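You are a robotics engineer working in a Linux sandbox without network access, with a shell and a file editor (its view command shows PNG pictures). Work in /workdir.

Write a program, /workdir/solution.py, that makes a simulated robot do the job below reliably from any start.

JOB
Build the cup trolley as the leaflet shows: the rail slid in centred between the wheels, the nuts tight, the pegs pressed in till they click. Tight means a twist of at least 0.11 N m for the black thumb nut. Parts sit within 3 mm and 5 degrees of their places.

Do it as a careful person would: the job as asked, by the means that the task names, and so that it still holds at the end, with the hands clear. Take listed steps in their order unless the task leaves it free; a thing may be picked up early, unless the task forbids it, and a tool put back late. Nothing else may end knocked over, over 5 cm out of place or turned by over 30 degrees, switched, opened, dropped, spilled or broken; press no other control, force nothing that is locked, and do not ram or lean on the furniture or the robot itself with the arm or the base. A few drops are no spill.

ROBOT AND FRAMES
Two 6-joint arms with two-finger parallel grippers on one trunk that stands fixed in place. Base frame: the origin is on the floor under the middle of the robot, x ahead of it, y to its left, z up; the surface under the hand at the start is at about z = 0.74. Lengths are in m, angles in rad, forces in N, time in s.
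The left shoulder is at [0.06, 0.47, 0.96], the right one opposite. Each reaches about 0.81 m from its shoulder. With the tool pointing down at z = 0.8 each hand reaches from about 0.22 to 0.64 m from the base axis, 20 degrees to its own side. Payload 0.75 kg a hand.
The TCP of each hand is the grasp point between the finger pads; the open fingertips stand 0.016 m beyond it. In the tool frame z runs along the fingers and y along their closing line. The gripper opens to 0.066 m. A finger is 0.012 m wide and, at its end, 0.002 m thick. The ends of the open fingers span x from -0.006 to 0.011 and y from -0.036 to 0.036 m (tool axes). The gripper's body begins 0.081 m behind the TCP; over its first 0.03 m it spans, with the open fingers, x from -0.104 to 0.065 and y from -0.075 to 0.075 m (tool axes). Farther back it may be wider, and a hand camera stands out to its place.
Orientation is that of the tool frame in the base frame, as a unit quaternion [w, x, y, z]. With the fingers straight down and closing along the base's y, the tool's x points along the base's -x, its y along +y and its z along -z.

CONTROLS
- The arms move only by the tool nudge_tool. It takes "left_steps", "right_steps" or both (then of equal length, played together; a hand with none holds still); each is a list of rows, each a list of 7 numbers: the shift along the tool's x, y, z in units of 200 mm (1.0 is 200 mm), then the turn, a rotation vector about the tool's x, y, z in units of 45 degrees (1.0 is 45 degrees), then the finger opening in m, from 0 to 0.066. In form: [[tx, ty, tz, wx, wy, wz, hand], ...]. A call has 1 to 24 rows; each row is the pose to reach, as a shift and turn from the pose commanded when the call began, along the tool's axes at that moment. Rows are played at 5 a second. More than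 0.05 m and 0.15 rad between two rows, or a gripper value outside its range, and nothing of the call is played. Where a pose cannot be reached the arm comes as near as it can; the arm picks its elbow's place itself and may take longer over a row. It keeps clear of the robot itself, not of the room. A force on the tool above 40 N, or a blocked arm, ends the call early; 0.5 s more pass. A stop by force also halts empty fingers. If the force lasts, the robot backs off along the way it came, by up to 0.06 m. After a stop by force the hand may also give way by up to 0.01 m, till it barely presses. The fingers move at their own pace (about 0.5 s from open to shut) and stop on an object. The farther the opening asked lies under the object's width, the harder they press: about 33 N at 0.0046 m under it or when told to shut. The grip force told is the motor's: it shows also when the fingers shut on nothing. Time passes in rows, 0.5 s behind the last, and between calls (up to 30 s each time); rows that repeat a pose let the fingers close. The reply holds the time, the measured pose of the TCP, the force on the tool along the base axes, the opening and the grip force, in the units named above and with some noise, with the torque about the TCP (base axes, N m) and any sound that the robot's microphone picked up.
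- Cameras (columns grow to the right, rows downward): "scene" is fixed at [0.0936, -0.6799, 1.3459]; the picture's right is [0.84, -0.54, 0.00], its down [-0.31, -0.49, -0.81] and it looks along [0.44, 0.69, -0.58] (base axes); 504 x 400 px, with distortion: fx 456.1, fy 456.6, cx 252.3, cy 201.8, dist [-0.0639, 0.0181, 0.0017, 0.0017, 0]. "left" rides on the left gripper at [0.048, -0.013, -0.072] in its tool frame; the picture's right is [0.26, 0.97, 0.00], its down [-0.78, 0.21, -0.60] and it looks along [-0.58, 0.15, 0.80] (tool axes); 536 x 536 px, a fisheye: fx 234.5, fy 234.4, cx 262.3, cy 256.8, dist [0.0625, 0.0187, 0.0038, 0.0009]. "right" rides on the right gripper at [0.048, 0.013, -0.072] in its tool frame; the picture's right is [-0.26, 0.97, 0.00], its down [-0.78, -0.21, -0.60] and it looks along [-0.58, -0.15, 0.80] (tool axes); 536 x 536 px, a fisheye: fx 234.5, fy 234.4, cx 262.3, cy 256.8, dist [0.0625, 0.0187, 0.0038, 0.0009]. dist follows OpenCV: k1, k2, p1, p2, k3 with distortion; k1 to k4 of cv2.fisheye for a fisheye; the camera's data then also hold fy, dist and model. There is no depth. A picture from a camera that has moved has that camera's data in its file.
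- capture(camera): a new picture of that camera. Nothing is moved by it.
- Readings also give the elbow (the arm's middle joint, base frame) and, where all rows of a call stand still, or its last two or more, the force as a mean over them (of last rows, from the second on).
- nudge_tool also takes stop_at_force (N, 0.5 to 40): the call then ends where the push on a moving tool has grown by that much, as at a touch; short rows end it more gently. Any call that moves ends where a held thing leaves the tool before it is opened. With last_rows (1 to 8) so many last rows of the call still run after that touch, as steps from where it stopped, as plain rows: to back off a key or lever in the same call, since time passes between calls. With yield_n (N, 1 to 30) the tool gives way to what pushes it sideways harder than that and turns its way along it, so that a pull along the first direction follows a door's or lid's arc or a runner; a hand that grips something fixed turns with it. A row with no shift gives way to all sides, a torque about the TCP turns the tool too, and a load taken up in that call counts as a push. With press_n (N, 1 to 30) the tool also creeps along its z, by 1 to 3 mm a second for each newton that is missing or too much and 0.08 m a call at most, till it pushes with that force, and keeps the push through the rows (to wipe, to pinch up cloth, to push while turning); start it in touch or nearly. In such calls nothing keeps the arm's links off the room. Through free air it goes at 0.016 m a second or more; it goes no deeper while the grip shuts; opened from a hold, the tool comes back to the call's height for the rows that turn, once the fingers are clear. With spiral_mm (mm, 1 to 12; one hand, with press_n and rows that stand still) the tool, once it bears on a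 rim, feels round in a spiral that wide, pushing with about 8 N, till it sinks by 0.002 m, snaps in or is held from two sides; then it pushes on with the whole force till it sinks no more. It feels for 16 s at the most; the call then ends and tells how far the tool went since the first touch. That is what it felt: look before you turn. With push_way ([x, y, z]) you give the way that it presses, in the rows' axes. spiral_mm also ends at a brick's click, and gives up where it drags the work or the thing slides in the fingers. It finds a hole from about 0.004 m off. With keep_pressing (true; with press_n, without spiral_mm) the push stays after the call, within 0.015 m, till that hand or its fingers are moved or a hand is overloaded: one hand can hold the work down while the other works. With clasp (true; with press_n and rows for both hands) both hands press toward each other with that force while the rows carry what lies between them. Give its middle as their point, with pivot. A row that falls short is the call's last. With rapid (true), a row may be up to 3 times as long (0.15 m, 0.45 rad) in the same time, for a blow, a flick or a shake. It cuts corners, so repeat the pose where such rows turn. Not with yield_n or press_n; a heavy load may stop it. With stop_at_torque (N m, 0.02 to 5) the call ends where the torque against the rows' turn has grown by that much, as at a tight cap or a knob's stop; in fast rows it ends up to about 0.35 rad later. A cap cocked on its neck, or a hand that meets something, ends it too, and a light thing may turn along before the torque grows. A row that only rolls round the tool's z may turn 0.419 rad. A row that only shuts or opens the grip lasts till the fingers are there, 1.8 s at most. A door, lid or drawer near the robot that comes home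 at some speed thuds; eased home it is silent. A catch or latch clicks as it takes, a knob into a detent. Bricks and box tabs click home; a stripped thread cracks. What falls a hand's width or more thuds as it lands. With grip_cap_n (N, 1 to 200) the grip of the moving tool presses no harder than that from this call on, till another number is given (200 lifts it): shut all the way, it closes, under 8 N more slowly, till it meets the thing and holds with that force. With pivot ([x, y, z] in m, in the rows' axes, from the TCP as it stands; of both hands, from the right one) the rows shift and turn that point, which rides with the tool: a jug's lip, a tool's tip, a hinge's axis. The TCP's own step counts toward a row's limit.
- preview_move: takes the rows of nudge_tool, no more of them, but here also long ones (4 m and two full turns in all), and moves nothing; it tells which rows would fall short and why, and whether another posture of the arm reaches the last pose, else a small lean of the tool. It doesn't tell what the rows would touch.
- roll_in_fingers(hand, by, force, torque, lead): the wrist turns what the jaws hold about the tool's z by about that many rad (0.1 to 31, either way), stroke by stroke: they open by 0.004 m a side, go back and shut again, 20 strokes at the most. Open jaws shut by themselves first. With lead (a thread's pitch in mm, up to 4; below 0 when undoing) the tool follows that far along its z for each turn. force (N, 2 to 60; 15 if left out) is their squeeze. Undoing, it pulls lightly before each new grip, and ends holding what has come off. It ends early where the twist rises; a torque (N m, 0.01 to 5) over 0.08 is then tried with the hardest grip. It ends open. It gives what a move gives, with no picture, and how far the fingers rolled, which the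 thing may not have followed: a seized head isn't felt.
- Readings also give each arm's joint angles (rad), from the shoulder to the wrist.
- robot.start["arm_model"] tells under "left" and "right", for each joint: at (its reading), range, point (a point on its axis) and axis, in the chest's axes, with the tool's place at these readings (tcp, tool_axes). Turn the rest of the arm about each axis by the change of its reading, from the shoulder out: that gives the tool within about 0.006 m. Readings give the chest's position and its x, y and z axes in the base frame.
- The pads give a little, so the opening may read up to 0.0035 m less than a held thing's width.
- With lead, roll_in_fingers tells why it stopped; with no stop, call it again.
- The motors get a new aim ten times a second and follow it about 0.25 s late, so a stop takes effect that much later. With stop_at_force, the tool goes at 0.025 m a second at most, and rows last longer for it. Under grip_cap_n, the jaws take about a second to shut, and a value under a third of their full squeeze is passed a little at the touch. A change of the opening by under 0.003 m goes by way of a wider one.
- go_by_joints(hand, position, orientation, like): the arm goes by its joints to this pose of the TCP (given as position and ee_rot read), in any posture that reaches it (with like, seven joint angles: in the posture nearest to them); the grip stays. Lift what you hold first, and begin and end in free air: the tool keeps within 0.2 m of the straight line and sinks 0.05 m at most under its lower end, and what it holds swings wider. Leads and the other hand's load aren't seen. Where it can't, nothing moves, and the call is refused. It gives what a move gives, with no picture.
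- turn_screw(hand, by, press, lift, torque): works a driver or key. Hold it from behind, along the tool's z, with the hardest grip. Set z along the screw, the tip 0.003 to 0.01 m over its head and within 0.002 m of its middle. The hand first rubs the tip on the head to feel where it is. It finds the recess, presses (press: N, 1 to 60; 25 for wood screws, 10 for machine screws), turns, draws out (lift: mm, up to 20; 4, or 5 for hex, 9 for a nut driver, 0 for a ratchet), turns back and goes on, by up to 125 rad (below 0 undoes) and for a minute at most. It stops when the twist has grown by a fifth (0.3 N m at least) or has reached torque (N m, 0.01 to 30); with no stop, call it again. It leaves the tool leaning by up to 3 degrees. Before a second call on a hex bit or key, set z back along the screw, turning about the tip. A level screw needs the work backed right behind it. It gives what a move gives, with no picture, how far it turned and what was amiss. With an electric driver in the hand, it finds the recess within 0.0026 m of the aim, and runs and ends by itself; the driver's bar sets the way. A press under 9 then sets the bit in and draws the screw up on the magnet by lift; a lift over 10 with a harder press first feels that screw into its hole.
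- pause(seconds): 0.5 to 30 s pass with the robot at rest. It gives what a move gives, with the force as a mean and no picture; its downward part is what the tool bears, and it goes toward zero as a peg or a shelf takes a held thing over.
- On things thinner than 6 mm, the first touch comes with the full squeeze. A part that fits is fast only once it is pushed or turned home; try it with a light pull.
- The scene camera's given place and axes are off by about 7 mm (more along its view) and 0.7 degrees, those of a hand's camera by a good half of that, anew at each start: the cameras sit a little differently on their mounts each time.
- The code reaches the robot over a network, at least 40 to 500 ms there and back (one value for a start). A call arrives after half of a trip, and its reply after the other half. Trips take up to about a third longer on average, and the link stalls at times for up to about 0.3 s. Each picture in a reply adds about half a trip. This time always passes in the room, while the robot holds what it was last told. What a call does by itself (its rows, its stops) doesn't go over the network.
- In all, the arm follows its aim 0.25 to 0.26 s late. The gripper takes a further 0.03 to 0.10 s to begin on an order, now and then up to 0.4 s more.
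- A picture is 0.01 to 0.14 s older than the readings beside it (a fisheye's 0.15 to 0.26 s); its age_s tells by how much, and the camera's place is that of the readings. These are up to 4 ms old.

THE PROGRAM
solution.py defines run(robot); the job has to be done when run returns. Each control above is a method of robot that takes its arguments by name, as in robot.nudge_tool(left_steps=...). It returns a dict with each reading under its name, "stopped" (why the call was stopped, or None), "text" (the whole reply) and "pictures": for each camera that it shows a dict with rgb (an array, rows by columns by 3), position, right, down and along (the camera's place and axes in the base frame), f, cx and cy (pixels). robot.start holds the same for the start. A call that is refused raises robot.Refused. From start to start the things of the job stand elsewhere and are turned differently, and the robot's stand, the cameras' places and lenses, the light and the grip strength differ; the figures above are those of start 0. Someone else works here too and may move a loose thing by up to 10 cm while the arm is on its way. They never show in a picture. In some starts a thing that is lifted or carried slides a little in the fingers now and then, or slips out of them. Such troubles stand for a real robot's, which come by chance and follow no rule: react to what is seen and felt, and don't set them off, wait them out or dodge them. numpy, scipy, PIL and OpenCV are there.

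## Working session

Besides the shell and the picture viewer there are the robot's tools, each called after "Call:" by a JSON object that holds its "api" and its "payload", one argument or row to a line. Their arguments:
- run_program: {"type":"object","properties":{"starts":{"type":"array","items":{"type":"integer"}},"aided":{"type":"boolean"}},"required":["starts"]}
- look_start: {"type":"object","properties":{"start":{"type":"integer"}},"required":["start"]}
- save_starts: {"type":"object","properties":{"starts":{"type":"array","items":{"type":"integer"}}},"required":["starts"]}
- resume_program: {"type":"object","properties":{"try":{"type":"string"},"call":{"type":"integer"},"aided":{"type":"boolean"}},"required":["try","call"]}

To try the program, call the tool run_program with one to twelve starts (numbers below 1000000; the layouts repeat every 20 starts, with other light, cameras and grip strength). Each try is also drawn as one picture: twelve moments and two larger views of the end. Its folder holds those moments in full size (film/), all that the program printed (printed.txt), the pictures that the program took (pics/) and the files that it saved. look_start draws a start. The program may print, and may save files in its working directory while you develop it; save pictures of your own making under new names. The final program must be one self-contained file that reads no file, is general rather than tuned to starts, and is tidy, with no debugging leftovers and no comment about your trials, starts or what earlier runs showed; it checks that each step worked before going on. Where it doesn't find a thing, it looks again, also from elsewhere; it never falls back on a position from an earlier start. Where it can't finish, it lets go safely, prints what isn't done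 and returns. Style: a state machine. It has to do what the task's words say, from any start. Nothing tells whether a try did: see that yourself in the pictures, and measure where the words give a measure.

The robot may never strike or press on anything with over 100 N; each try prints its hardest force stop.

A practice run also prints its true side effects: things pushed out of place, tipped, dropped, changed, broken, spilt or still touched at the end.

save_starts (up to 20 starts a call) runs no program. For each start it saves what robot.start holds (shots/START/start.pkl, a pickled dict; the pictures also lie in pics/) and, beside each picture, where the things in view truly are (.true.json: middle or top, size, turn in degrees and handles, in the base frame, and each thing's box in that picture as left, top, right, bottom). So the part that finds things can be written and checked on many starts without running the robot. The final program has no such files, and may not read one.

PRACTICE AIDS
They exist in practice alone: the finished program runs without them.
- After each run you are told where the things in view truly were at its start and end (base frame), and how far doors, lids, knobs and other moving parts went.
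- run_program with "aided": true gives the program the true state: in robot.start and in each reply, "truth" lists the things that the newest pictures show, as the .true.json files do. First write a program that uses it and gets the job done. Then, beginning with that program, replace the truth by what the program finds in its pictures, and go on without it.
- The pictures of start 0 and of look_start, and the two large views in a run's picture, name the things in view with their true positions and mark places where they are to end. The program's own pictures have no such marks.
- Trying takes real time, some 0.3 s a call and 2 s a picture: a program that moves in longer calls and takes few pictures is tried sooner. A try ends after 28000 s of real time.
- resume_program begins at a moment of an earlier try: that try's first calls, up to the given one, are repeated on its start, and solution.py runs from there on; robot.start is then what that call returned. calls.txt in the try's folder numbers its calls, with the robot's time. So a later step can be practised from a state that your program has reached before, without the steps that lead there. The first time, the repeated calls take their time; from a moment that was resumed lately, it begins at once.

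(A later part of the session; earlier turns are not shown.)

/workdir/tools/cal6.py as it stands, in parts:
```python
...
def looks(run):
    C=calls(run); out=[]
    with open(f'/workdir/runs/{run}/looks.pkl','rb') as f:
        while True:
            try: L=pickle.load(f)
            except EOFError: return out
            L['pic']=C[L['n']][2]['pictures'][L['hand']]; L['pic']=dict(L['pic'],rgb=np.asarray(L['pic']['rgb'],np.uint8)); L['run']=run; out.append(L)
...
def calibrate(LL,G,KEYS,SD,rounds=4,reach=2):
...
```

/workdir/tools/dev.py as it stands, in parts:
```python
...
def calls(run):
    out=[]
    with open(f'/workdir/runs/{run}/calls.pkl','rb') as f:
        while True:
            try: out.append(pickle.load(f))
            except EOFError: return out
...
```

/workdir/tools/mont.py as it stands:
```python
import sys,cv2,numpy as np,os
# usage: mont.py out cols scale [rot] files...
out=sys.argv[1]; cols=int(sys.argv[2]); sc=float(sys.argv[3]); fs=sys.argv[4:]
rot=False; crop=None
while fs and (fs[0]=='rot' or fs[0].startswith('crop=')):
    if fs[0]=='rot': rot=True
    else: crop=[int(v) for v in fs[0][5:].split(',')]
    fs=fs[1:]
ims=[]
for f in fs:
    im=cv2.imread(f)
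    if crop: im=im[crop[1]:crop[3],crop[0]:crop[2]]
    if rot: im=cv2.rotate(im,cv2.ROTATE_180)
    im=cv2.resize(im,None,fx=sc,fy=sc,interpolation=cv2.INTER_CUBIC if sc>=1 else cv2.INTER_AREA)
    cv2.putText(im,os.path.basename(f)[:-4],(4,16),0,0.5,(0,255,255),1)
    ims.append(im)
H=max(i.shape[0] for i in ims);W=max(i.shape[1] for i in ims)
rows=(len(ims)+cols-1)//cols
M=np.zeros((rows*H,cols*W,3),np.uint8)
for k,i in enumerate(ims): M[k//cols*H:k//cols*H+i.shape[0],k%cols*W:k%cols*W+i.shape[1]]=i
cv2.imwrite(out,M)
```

View /workdir/runs/017_start2/film.png

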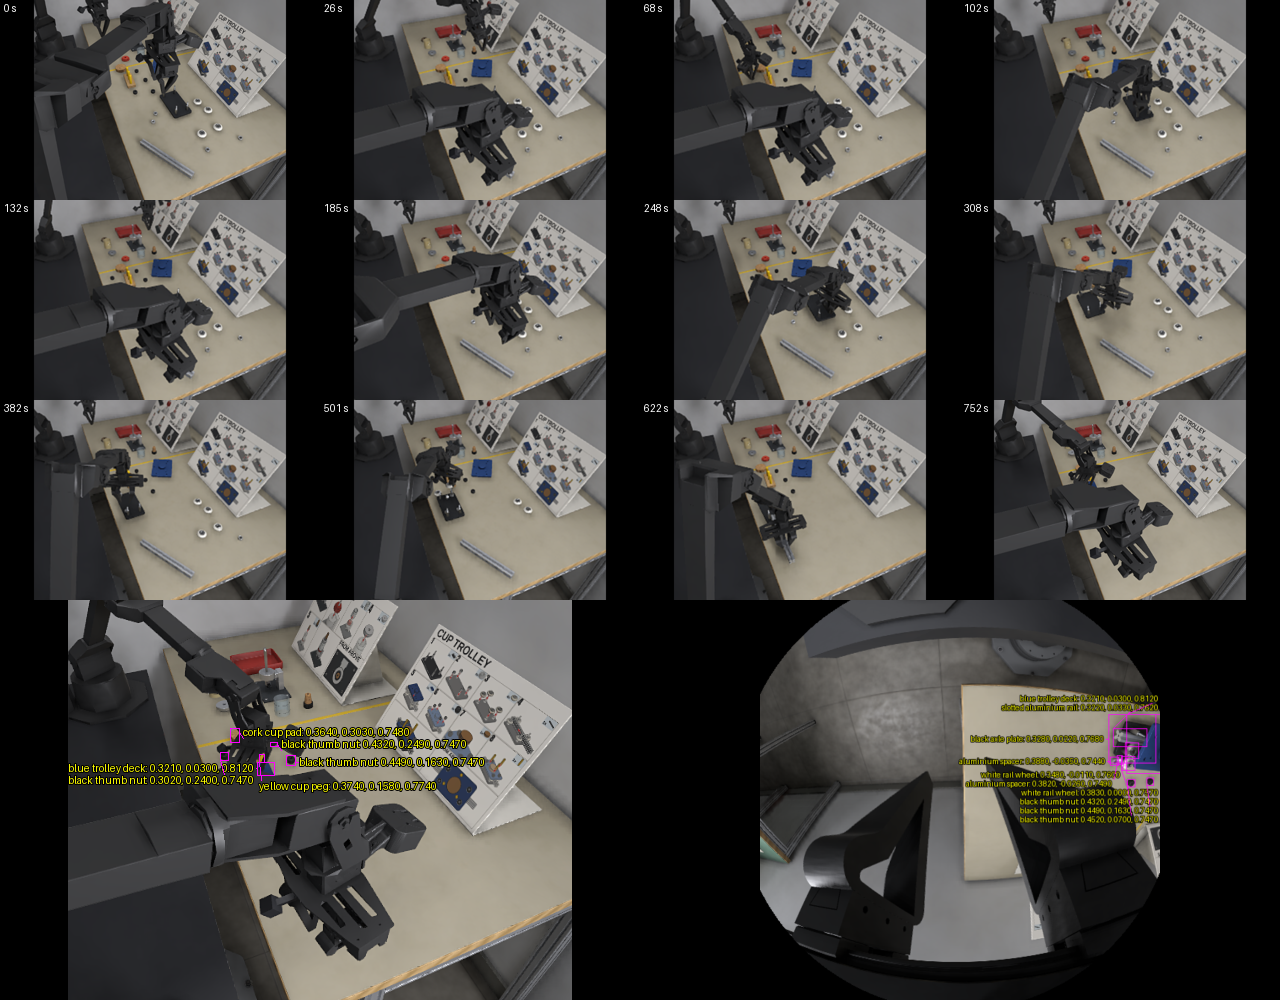

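```bash
cd /workdir; ls runs/017_start2 | head -50; cat runs/017_start2/printed.txt | head -60; sed -n '345,380p' runs/017_start2/calls.txt | cut -c1-150; tail -20 runs/015_start2/printed.txt
```

```text
calls.pkl
calls.txt
film
film.png
looks.pkl
o_351.png
o_359.png
o_366.png
o_374.png
o_377.png
o_382.png
o_384.png
o_387.png
o_389.png
o_391.png
o_393.png
o_399.png
o_d38.png
o_d40.png
o_d42.png
o_d44.png
o_d50.png
pics
printed.txt
solution.py
state374.pkl
state399.pkl
resume (5.899999999999977, '015_start2', 349)
 L351 r plate 0.50 [-1.4  6.9 -0.3]
   rail 0.812802980659156 -44.77744625845588
 L359 r plate 0.50 [ 0.4  0.7 -0.3]
   rail 0.734595300739606 -1.3719534737914527
 L366 r plate 0.53 [ 0.3 -2.7  0.1]
   rail 0.8750965784181374 -1.3196477651272742
 L374 r plate 0.53 [-0.4  0.  -0.3]
   rail 0.8261689551709815 -0.8773477461899228
== 374 deck t 701
  T plate[328,22,28]y-90t0 spacer[353,79,16]y-139t0 wheel[348,-11,20]y-112t0 wheel[383,0,17]y-75t3 rail[322,33,22]y-92t0
 take deck [561.3 223.1] left cost 0.3 tilt 0 head 326
 L377 l deck 0.86 [-1.5 -0.8 -0.1]
 L382 l deck 0.80 [-0.2 -0.3  0.1]
 L384 l held 0.85 [ 0.2 -0.3 -0.3 -0.  -0.1  0. ] w39.0 T plate[328,22,28]y-90t0 rail[322,33,22]y-92t0 deck[562,225,48]y64t1
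axes [-0.8  0.6] [0.6 0.8] [ 0.6  0.8 -0. ]
1.1139722949853204
 L387 l plate 0.00 [12.4 -6.2 -0.1] held 0.88 [-0.1  0.   0.  -0.   0.1  0. ] w39.0 T plate[328,22,28]y-90t0 rail[322,33,22]y-92t0 deck[378,-10,82]y87t0
0.05193962159438864
 L389 l plate 0.50 [ 4.2  4.  -9.6] held 0.88 [ 0.   0.2  0.1  0.2 -0.1  0.3] w39.0 T plate[328,22,28]y-90t0 rail[322,33,22]y-92t0 deck[278,65,79]y88t0
0.002399785464479035
 L391 l plate 0.00 [-9.5  2.5 11. ] held 0.84 [-0.1 -0.2  0.  -0.2  0.3 -0.4] w39.0 T plate[328,22,28]y-90t0 rail[322,33,22]y-92t0 deck[378,84,80]y78t1
0.07213732032671767
 L393 l plate 0.42 [-7.  -0.9 -1.7] held 0.87 [ 0.1  0.1 -0.   0.1 -0.3  0.4] w39.0 T plate[328,22,28]y-90t0 rail[322,33,22]y-92t0 deck[287,-24,78]y89t1
 L399 l held 0.87 [ 0.  -0.1 -0.  -0.1  0.1 -0.2] w39.0 T plate[328,22,28]y-90t0 rail[322,33,22]y-92t0 deck[321,30,72]y88t0
== 399 deckover t 752
345 655.1 s nudge_tool
346 655.2 s capture
347 656.9 s nudge_tool
348 659.0 s nudge_tool
349 659.2 s capture
350 661.7 s nudge_tool
351 662.0 s capture
352 665.0 s nudge_tool
353 666.6 s nudge_tool
354 668.1 s nudge_tool
355 669.5 s nudge_tool
356 673.2 s nudge_tool
357 674.6 s nudge_tool
358 676.7 s nudge_tool
359 676.9 s capture
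360 680.2 s nudge_tool
361 681.7 s nudge_tool
362 683.0 s nudge_tool
363 684.7 s nudge_tool
364 686.1 s nudge_tool
365 688.3 s nudge_tool
366 688.5 s capture
367 691.8 s nudge_tool
368 693.4 s nudge_tool
369 694.9 s nudge_tool
370 696.2 s nudge_tool
371 697.7 s nudge_tool
372 699.0 s nudge_tool
373 701.2 s nudge_tool
374 701.4 s capture
375 706.6 s nudge_tool
376 710.8 s nudge_tool
377 711.0 s capture
378 713.7 s nudge_tool
379 715.2 s nudge_tool
380 716.9 s nudge_tool
  T plate[322,26,28]y-92t0 spacer[350,82,16]y-137t0 wheel[346,-31,29]y-102t0 spacer[295,-29,16]y120t0 wheel[294,-29,29]y-36t0 spacer[298,83,16]y-60t0 wheel[298,83,29]y-30t0 spacer[346,-30,16]y144t0 wheel[350,82,29]y-58t0
 take rail [ 360.  -274.3] right cost 0.8 tilt 0 head 86
 L315 r rail 0.93 [ 1.6 -0.7  0.4]
 L318 r rail 0.69 [1.  1.1 0.6]
 L321 r plate 0.74 [0.7 1.2 0.2] held 0.91 [-0.1  0.6 -0.5 -1.5  0.   0.1] w19.3 T plate[322,26,28]y-92t0 rail[314,-170,45]y-91t0 deck[564,225,12]y64t0
 L326 r plate 0.75 [-0.2  0.6  0.1] held 0.89 [ 0.4 -1.6  1.4  3.6 -0.6 -0.1] w19.3 T plate[322,26,28]y-92t0 rail[317,-167,29]y-91t1 deck[564,225,12]y64t0
 L332 r plate 0.77 [-0.1 -0.2 -0. ] held 0.80 [-0.1 -0.1 -0.3  0.5  0.3  0.1] w19.3 T plate[322,26,28]y-92t0 rail[316,-152,30]y-92t2 deck[564,225,12]y64t0
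   front -0.05 [-0.8  0.1 -1.2 -1.3  1.7 -4.7]
 L338 r plate 0.76 [ 0.3 -0.3  0.1] held 0.82 [-0.1 -0.  -0.4  0.3  0.   0.1] w19.3 T plate[322,26,28]y-92t0 rail[316,-131,29]y-92t3 deck[564,225,12]y64t0
   front -0.03 [-0.9 -0.4 -0.8 -2.2  3.3 -4.1]
 L340 r plate 0.75 [-0.6 -0.7  0. ] held 0.80 [ 0.  -0.  -0.1 -0.   0.1  0.1] w19.3 T plate[322,26,28]y-92t0 rail[317,-112,29]y-92t3 deck[564,225,12]y64t0
   front 0.04 [-0.4 -0.1 -1.8 -4.3  2.7 -3.6]
 L342 r plate 0.80 [-1.1 -0.1 -0.2] held 0.79 [-0.   0.4 -1.  -0.7 -1.6 -0.2] w19.3 T plate[322,26,28]y-92t0 rail[319,-42,28]y-92t3 deck[564,225,12]y64t0
   front 0.06 [-0.3 -1.2 -1.1 -2.5  3.5  0.7]
 L344 r plate 0.81 [ 1.3 -0.2 -0.2] held 0.76 [ 0.2 -0.1  0.4 -0.5 -0.4  0. ] w19.3 T plate[322,26,28]y-92t0 rail[320,-23,29]y-92t2 deck[564,225,12]y64t0
   front 0.072 [ 0.1 -1.4 -1.6 -2.3  2.3  1.6]
 L346 r plate 0.83 [-1.8  0.5 -0.1] held 0.80 [ 0.1  0.  -0.1 -0.1 -0.7 -0. ] w19.3 T plate[322,26,28]y-92t0 rail[320,-11,29]y-92t1 deck[564,225,12]y64t0
 L349 r plate 0.80 [1.3 0.4 0.6]
== 349 centre_rail t 665
  T plate[322,27,28]y-92t0 spacer[350,83,16]y-137t0 wheel[347,-29,29]y-108t0 spacer[295,-28,16]y114t0 wheel[295,-28,29]y14t0 spacer[298,84,16]y-60t0 wheel[298,84,29]y-29t0 spacer[346,-29,16]y155t0 wheel[350,83,29]y-67t0 rail[321,-13,28]y-92t0
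```

```bash
cd /workdir; ls -t v | head -70 | tr '\n' ' '; ls pics start0; cat tools/du.py; python3 - <<'E'
import sys; sys.path.insert(0,'/workdir/tools')
from dev import *
L=calls('017_start2')
r=L[-3][2]; print(r.keys()); print(r['text'][:1500])
E
```

```text
a.png map19.pkl sv19.pkl map11.pkl sv11.pkl map10.pkl sv10.pkl map9.pkl sv9.pkl map7.pkl sv7.pkl map6.pkl sv6.pkl map5.pkl sv5.pkl map4.pkl sv4.pkl map3.pkl sv3.pkl map2.pkl sv2.pkl map1.pkl sv1.pkl map0.pkl sv0.pkl o1.txt o2.txt cal3.pkl cal1.pkl fing.pkl b.png ba3.pkl ba2.pkl ba.pkl m18.png m12.png m6.png m0.png s3.png s2.png s1.png s0.png pics:

start0:
pics
import sys; sys.path.insert(0,'/workdir/src')
import pickle, numpy as np, cv2, time, glob
np.set_printoptions(linewidth=200,suppress=True,precision=2)
NAME={'black axle plate':'plate','blue trolley deck':'deck','white rail wheel':'wheel','aluminium spacer':'spacer','black thumb nut':'nut','cork cup pad':'pad','slotted aluminium rail':'rail','yellow cup peg':'peg'}
def caps(run):
    return [e for e in pickle.load(open(f'/workdir/runs/{run}/log.pkl','rb')) if e['kind']=='cap']
def crop(v,c,half,sc,pts=(),gain=1.0,gamma=1.0):
    M=np.array([[sc,0,-(c[0]-half)*sc],[0,sc,-(c[1]-half)*sc]],float)
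    im=cv2.warpAffine(v.rgb[...,::-1].copy(),M,(int(2*half*sc),)*2,flags=cv2.INTER_CUBIC)
    im=(np.clip(im*gain/255,0,1)**gamma*255).astype(np.uint8).copy()
    cols=[(0,0,255),(0,255,0),(255,0,255),(255,255,0)]
    for k,P in enumerate(pts):
        for p in np.reshape(P,(-1,2)):
            q=M@[p[0],p[1],1]
            if abs(q).max()<5000: cv2.circle(im,(int(round(q[0]*8)),int(round(q[1]*8))),8 if sc>2.5 else 4,cols[k%4],-1,cv2.LINE_AA,3)
    return im
def grid(ims,cols,out):
    H=max(i.shape[0] for i in ims);W=max(i.shape[1] for i in ims); rows=(len(ims)+cols-1)//cols
    M=np.zeros((rows*H,cols*W,3),np.uint8)
    for k,i in enumerate(ims): M[k//cols*H:k//cols*H+i.shape[0],k%cols*W:k%cols*W+i.shape[1]]=i
    cv2.imwrite(out,M)
def alltruth(s):
    import json
    T={}
    for c in ['scene','left','right']:
        for t in json.load(open(f'/workdir/shots/{s%20}/pics/000_{c}.true.json'))['things']:
            if t['name'] in NAME: T[(t['name'],tuple(t['centre']))]=t
    return list(T.values())
dict_keys(['stopped', 'text', 'clock', 'left_position', 'left_ee_rot', 'left_wrist_force', 'left_moment', 'left_grip_width', 'left_grasp_force', 'left_joint angles', 'left_elbow', 'right_position', 'right_ee_rot', 'right_wrist_force', 'right_moment', 'right_grip_width', 'right_grasp_force', 'right_joint angles', 'right_elbow', "left joints allow a turn about the tool's z of", 'chest position', 'chest axes', 'stops so far', 'truth', 'pictures'])
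clock: 750.4
left_position: [0.3236, 0.0265, 0.8309]
left_ee_rot: [-0.001, 0.304, 0.953, -0.012]
left_wrist_force: [0.0, 0.3, -3.8]
left_moment: [-0.24, -0.05, 0.02]
left_grip_width: 0.039
left_grasp_force: 33.1
left_joint angles: [1.026, 0.698, 0.0, 1.288, 0.024, 1.143, 0.398]
left_elbow: [0.1827, 0.2681, 1.1511]
right_position: [0.2845, -0.4167, 0.9818]
right_ee_rot: [0.02, -0.121, 0.992, 0.015]
right_wrist_force: [0.0, -0.8, 1.0]
right_moment: [-0.01, 0.01, -0.01]
right_grip_width: 0.0343
right_grasp_force: 0.0
right_joint angles: [0.211, -0.419, 0.0, 2.25, 0.026, 1.269, -0.04]
right_elbow: [-0.0082, -0.4844, 1.2579]
left joints allow a turn about the tool's z of: [3.316, -2.618]
chest position: [-0.0002, 0.0, 0.9601]
chest axes: [[1.0, 0.0, 0.0], [0.0, 1.0, 0.0], [0.0, 0.0, 1.0]]
stops so far: 2, the hardest at 40 N
```

```bash
cd /workdir; ls runs/00[2-5]*/pics | head -80 | tr '\n' ' '; python3 tools/mont.py v/a.png 3 1 runs/017_start2/o_d38.png runs/017_start2/o_d40.png runs/017_start2/o_d42.png runs/017_start2/o_d44.png runs/017_start2/o_d50.png
```

```text
runs/002_start0/pics: 000_left.json 000_left.png 000_right.json 000_right.png 000_scene.json 000_scene.png 002_left.json 002_left.png 004_right.json 004_right.png 010_right.json 010_right.png 015_right.json 015_right.png 017_right.json 017_right.png 019_right.json 019_right.png 021_right.json 021_right.png 024_left.json 024_left.png 026_left.json 026_left.png 028_left.json 028_left.png 030_left.json 030_left.png 031_scene.json 031_scene.png  runs/003_start0/pics: 000_left.json 000_left.png 000_right.json 000_right.png 000_scene.json 000_scene.png 003_right.json 003_right.png  runs/004_start0/pics: 000_left.json 000_left.png 000_right.json 000_right.png 000_scene.json 000_scene.png  runs/004_start1/pics: 000_left.json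 000_left.png 000_right.json 000_right.png 000_scene.json 000_scene.png  runs/004_start2/pics: 000_left.json 000_left.png 000_right.json 000_right.png 000_scene.json 000_scene.png  runs/004_start3/pics: 000_left.json 000_left.png 000_right.json 000_right.png 000_scene.json 000_scene.png  runs/005_start18/pics: 000_left.json 000_left.png 000_right.json 000_right.png 000_scene.json 
```

View /workdir/v/a.png

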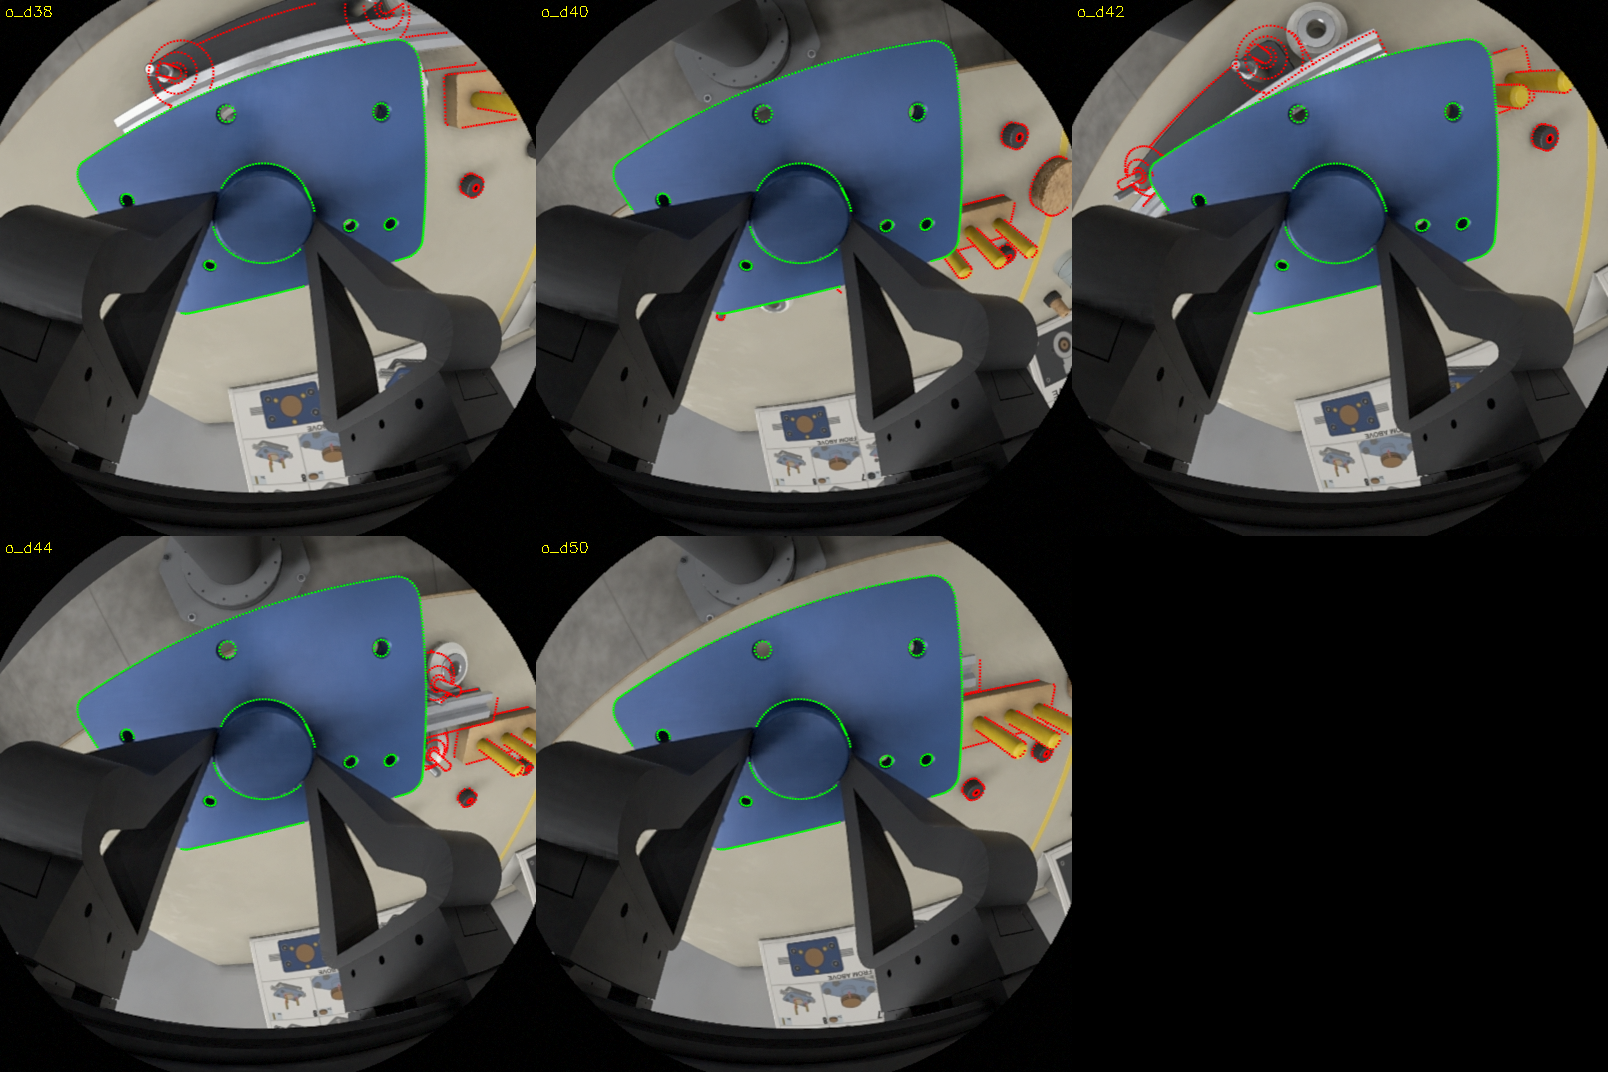

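```bash
cd /workdir; python3 tools/mont.py v/a.png 4 0.75 180 runs/002_start0/pics/0{10,15,17,19,21}_right.png runs/003_start0/pics/003_right.png runs/002_start0/pics/0{28,30}_left.png; cat tools/mont.py
```

```text
import sys,cv2,numpy as np,os
# usage: mont.py out cols scale [rot] files...
out=sys.argv[1]; cols=int(sys.argv[2]); sc=float(sys.argv[3]); fs=sys.argv[4:]
rot=False; crop=None
while fs and (fs[0]=='rot' or fs[0].startswith('crop=')):
    if fs[0]=='rot': rot=True
    else: crop=[int(v) for v in fs[0][5:].split(',')]
    fs=fs[1:]
ims=[]
for f in fs:
    im=cv2.imread(f)
    if crop: im=im[crop[1]:crop[3],crop[0]:crop[2]]
    if rot: im=cv2.rotate(im,cv2.ROTATE_180)
    im=cv2.resize(im,None,fx=sc,fy=sc,interpolation=cv2.INTER_CUBIC if sc>=1 else cv2.INTER_AREA)
    cv2.putText(im,os.path.basename(f)[:-4],(4,16),0,0.5,(0,255,255),1)
    ims.append(im)
H=max(i.shape[0] for i in ims);W=max(i.shape[1] for i in ims)
rows=(len(ims)+cols-1)//cols
M=np.zeros((rows*H,cols*W,3),np.uint8)
for k,i in enumerate(ims): M[k//cols*H:k//cols*H+i.shape[0],k%cols*W:k%cols*W+i.shape[1]]=i
cv2.imwrite(out,M)[ WARN:0@0.006] global loadsave.cpp:275 findDecoder imread_('180'): can't open/read file: check file path/integrity
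Traceback (most recent call last):
  File "/workdir/tools/mont.py", line 14, in <module>
    im=cv2.resize(im,None,fx=sc,fy=sc,interpolation=cv2.INTER_CUBIC if sc>=1 else cv2.INTER_AREA)
cv2.error: OpenCV(4.12.0) /io/opencv/modules/imgproc/src/resize.cpp:4208: error: (-215:Assertion failed) !ssize.empty() in function 'resize'
```

View /workdir/v/a.png

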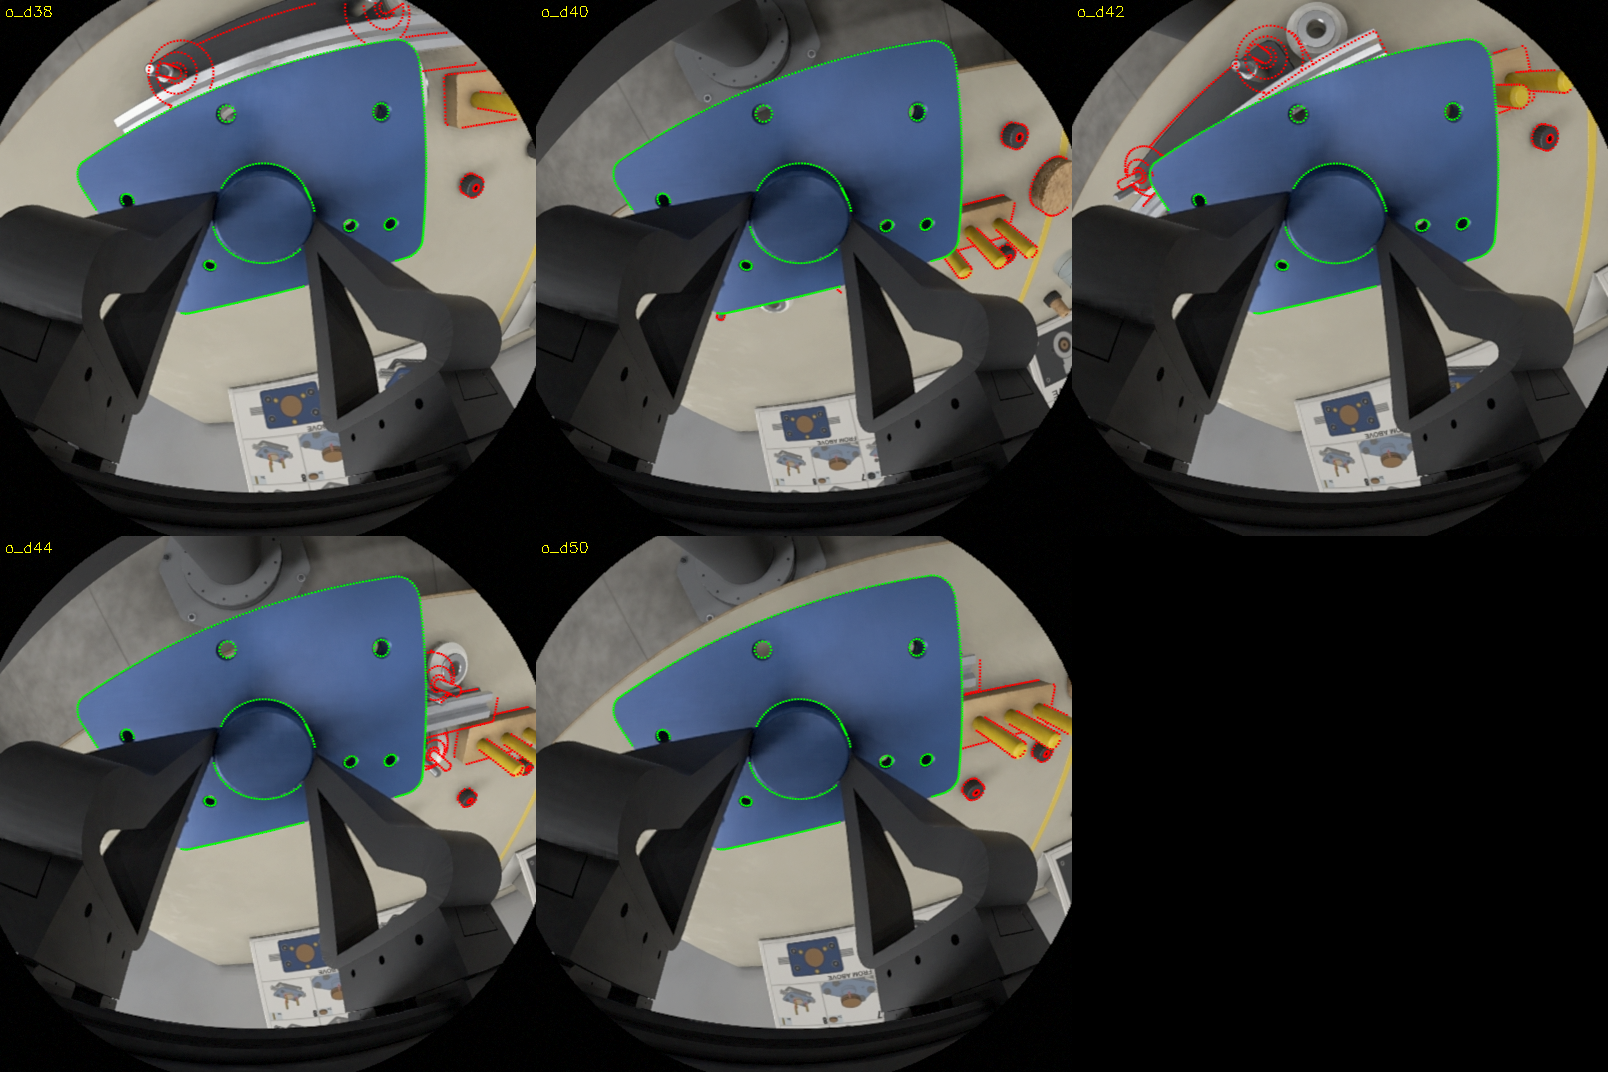

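```bash
cd /workdir; python3 tools/mont.py v/a.png 1 2.2 rot runs/003_start0/pics/003_right.png
```

```text
(no output)
```

View /workdir/v/a.png

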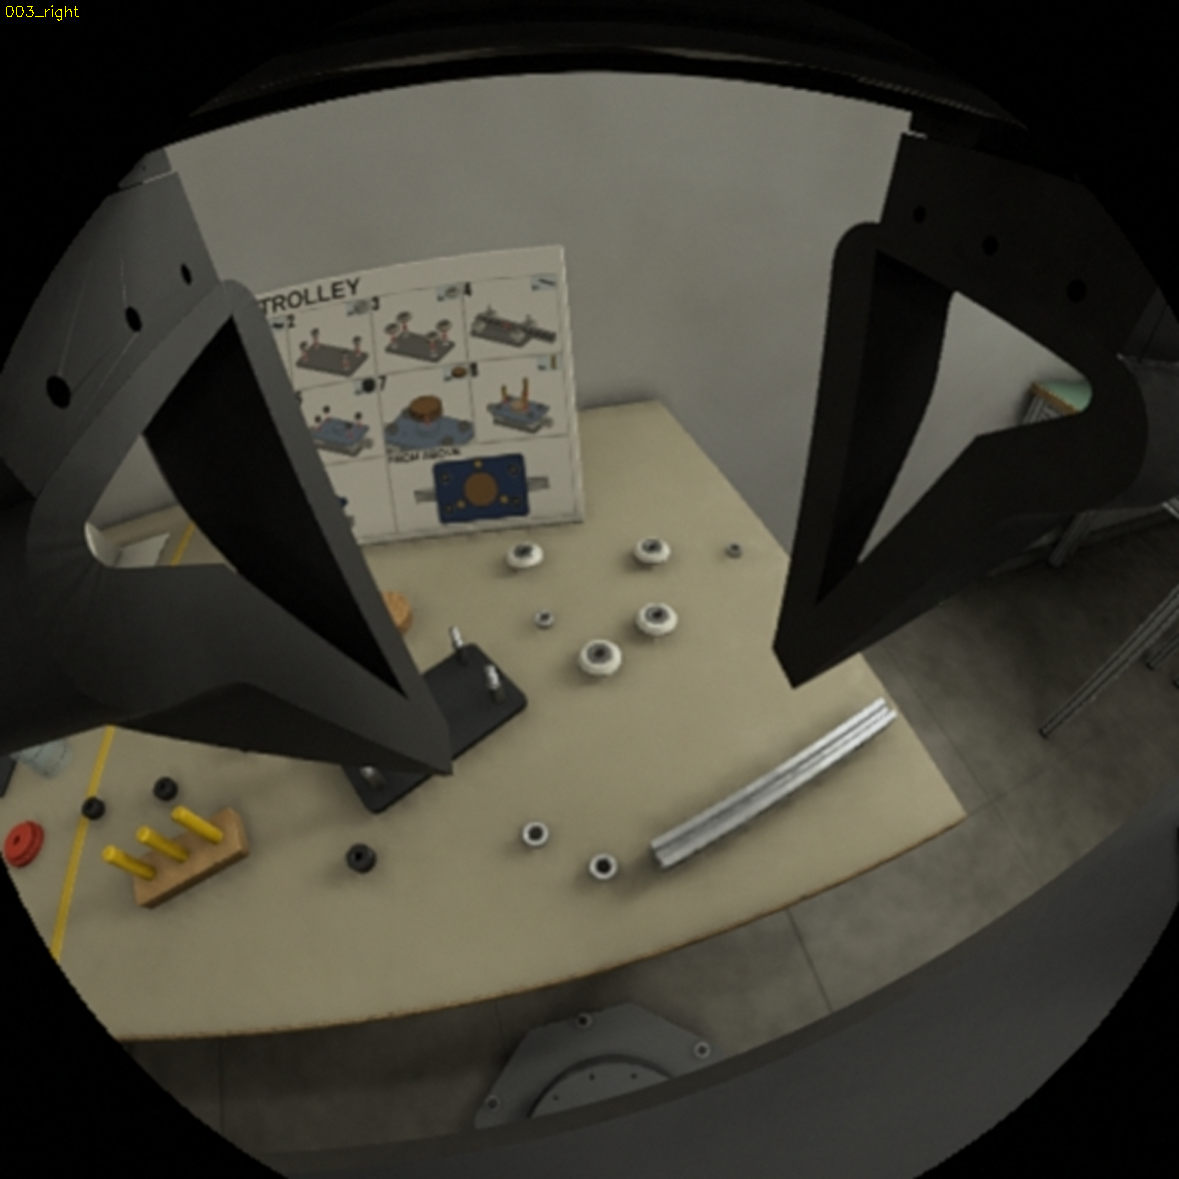

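```bash
cd /workdir; cat tools/cal6.py; python3 - <<'E'
import sys; sys.path.insert(0,'/workdir/tools')
from dev import *
L=calls('017_start2')
seen=set()
for c in L:
    for t in (c[2].get('truth') or []):
        if t['name'] not in seen: seen.add(t['name']); print({k:v for k,v in t.items() if k not in('box',)})
E
```

```text
import sys; sys.path.insert(0,'/workdir/tools')
from dbg import *
import kit
def looks(run):
    C=calls(run); out=[]
    with open(f'/workdir/runs/{run}/looks.pkl','rb') as f:
        while True:
            try: L=pickle.load(f)
            except EOFError: return out
            L['pic']=C[L['n']][2]['pictures'][L['hand']]; L['pic']=dict(L['pic'],rgb=np.asarray(L['pic']['rgb'],np.uint8)); L['run']=run; out.append(L)
def mkview(L):
    v=View(L['pic']); v.mask_hand(L['mount'],L['opening']); v.pose=L.setdefault('pose',L['tool']@L['mount']); v.tool=v.pose@inv(L['mount']); return v
def shape(S,kind,joined):
    s=S[kind]
    for k,p in joined: s=s.joined(S[k],p)
    return s
def mkparts(L,S):
    if 'P' not in L: L['P']=[[k,p,j,False] for k,p,j in L['parts'] if norm(p[:3,3]-L['tool'][:3,3])<0.19]+([[*L['held'],[],True]] if L['held'] else [])
    out=[]
    for k,p,j,h in L['P']: q=Part(k,p); q.shape=shape(S,k,j); q.joined=j; q.held=h; out.append(q)
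    return out
def calibrate(LL,G,KEYS,SD,rounds=4,reach=2):
    keys=[k for kk in KEYS.values() for k in kk.split()]; G0=dict(G); n=len(keys)
    for it in range(rounds):
        S=make_shapes(G); S2={k:make_shapes(dict(G,**{k:G[k]+0.1})) for k in keys}
        H=np.diag([SD.get(k,0.7)**-2 for k in keys]); b=-H@np.array([G[k]-G0[k] for k in keys]); sups={}
        for L in LL:
            v=mkview(L); parts=mkparts(L,S); eye=v.pose[:3,3]
            for inner in range(3):
                OO=[o for o in (Outline(v,p,parts) for p in parts) if len(o.P)>=8 and o.support()>0.5]
                m=6+3*len(OO); A=np.zeros((m+n,m+n)); c=np.zeros(m+n)
                pv=np.array([1.5*MM]*3+[0.3*DEG]*3)**-2.; A[:6,:6]=np.diag(pv); c[:6]=-pv*gap(L['tool'],v.tool)
                for i,o in enumerate(OO):
                    W,N,off,w=o.measure(reach); g=v.pull(W,N); J=np.zeros((len(W),m+n)); J[:,:6]=-np.c_[g,np.cross(W-v.tool[:3,3],g)]; s=slice(6+3*i,9+3*i)
                    J[:,s]=g if o.part.held else np.c_[g[:,:2],np.cross(W-o.part.pose[:3,3],g)[:,2]]; A[s,s]+=np.diag(np.array([2*MM,2*MM,2*MM if o.part.held else 0.02])**-2.)
                    if inner==2:
                        kinds={o.part.kind}|{k for k,_ in o.part.joined}; px=v.pixels(W); seen=inv(v.pose)@o.part.pose; d=norm(o.part.pose[:3,3]-eye); sups.setdefault(o.part.kind+'*'*o.part.held,[]).append(o.support())
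                        for kind in kinds&set(KEYS):
                            for k in KEYS[kind].split():
                                p2,n2=v.project(seen,*shape(S2[k],o.part.kind,o.part.joined).contour(inv(seen)[:3,3],1.0*d/234))
                                dd,ii=cKDTree(np.c_[p2,2*n2]).query(np.c_[px,2*N]); J[:,m+keys.index(k)]=np.where(dd<1,np.sum((p2[ii]-px)*unit(n2[ii]+N),1)/0.1,0)
                    A+=J.T@(w[:,None]*J); c+=J.T@(w*off)
                x=np.linalg.solve(A[:m,:m],c[:m]); v.tool=nudged(v.tool,x[:6]); L['pose']=v.pose=v.tool@L['mount']
                for o,st in zip(OO,x[6:].reshape(-1,3)): o.part.pose=nudged(o.part.pose,np.r_[st,0,0,0] if o.part.held else np.r_[st[:2],0,0,0,st[2]])
            for e,p in zip(L['P'],parts): e[1]=p.pose
            K=A[m:,:m]@np.linalg.inv(A[:m,:m]); H+=0.3*(A[m:,m:]-K@A[:m,m:]); b+=0.3*(c[m:]-K@c[:m])
        x=np.linalg.solve(H,b)
        for k,d in zip(keys,x): G[k]+=float(np.clip(1.4*d,-0.7,0.7))
        print(it,' '.join(f'{k}={G[k]:.2f}' for k in keys)); print('  ',{k:round(float(np.mean(s)),2) for k,s in sups.items()},'dz',np.mean([gap(L['tool']@L['mount'],L['pose'])[2] for L in LL])/MM,flush=True)
if __name__=='__main__':
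    LL=[L for r in ('014_start2','014_start11','015_start2','015_start11') for L in looks(r) if not(L['held'] and L['held'][0]=='rail')][1::2]; print(len(LL))
    KEYS=dict(plate='pl pw pc pb pt sx sy ar ah tr th tc',spacer='sr sb sh s0',wheel='wr wr2 wf wz hub hz wb',nut='nr nb nh nw',rail='rl rw rb rt',pad='cr cb ch',holder='ol ow oc ot',peg='gr gb gh')
    calibrate(LL,dict(G),KEYS,dict(sx=0.01,sy=0.01,pl=0.2,pw=0.2,sr=0.2,wr=0.2))
{'name': 'black axle plate', 'centre': [0.328, 0.022, 0.768], 'size': [0.15, 0.084, 0.056], 'yaw': -90.0, 'tilt': 0, 'foot_top_z': [0.74, 0.796]}
{'name': 'aluminium spacer', 'centre': [0.353, 0.079, 0.756], 'size': [0.017, 0.017, 0.009], 'yaw': -139.0, 'tilt': 0, 'foot_top_z': [0.752, 0.761]}
{'name': 'white rail wheel', 'centre': [0.348, -0.011, 0.76], 'size': [0.036, 0.036, 0.016], 'yaw': -112.0, 'tilt': 0, 'foot_top_z': [0.752, 0.768]}
{'name': 'slotted aluminium rail', 'centre': [0.321, 0.031, 0.762], 'size': [0.22, 0.02, 0.02], 'yaw': -92.0, 'tilt': 0, 'foot_top_z': [0.752, 0.772]}
{'name': 'blue trolley deck', 'centre': [0.564, 0.225, 0.752], 'size': [0.15, 0.102, 0.024], 'yaw': 64.0, 'tilt': 0, 'foot_top_z': [0.74, 0.764]}
{'name': 'cork cup pad', 'centre': [0.364, 0.303, 0.748], 'size': [0.056, 0.056, 0.017], 'yaw': -83.0, 'tilt': 0, 'foot_top_z': [0.74, 0.757]}
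{'name': 'black thumb nut', 'centre': [0.432, 0.249, 0.747], 'size': [0.02, 0.02, 0.014], 'yaw': -102.0, 'tilt': 0, 'foot_top_z': [0.74, 0.754]}
```

```bash
cd /workdir
cat > /tmp/c.py <<'E'
import sys; sys.path.insert(0,'/workdir/tools')
from cal6 import *
LL=[L for L in looks('017_start2') if L['n']>25]
for L in LL: L['parts']=[p for p in L['parts'] if p[0]!='plate']
print(len(LL))
calibrate(LL,dict(G),dict(deck='dl dw dc db dt br bh hr pr p0 p1x p1y'),dict(dl=0.2,dw=0.2,bh=0.3),rounds=4)
E
python3 /tmp/c.py; python3 tools/mont.py v/a.png 2 0.8 runs/017_start2/o_377.png runs/017_start2/o_382.png
```

```text
8
0 dl=150.57 dw=102.06 dc=9.40 db=2.00 dt=10.57 br=19.78 bh=23.73 hr=3.28 pr=3.06 p0=41.11 p1x=35.67 p1y=-20.72
   {'nut': 0.94, 'deck': 0.83, 'deck*': 0.86, 'holder': 0.77, 'peg': 0.94} dz 0.1791730915354922
1 dl=150.56 dw=102.04 dc=9.38 db=2.00 dt=10.66 br=19.78 bh=23.71 hr=3.31 pr=3.09 p0=41.08 p1x=35.57 p1y=-20.70
   {'nut': 0.94, 'deck': 0.85, 'deck*': 0.88, 'holder': 0.76, 'peg': 0.95} dz 0.3499324139482063
2 dl=150.58 dw=102.04 dc=9.41 db=2.00 dt=10.72 br=19.78 bh=23.70 hr=3.33 pr=3.10 p0=41.08 p1x=35.49 p1y=-20.63
   {'nut': 0.94, 'deck': 0.86, 'deck*': 0.88, 'holder': 0.76, 'peg': 0.95} dz 0.39358131242821226
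3 dl=150.58 dw=102.04 dc=9.41 db=2.00 dt=10.75 br=19.78 bh=23.69 hr=3.34 pr=3.10 p0=41.07 p1x=35.43 p1y=-20.56
   {'nut': 0.94, 'deck': 0.86, 'deck*': 0.88, 'holder': 0.76, 'peg': 0.94} dz 0.41732876097284877
```

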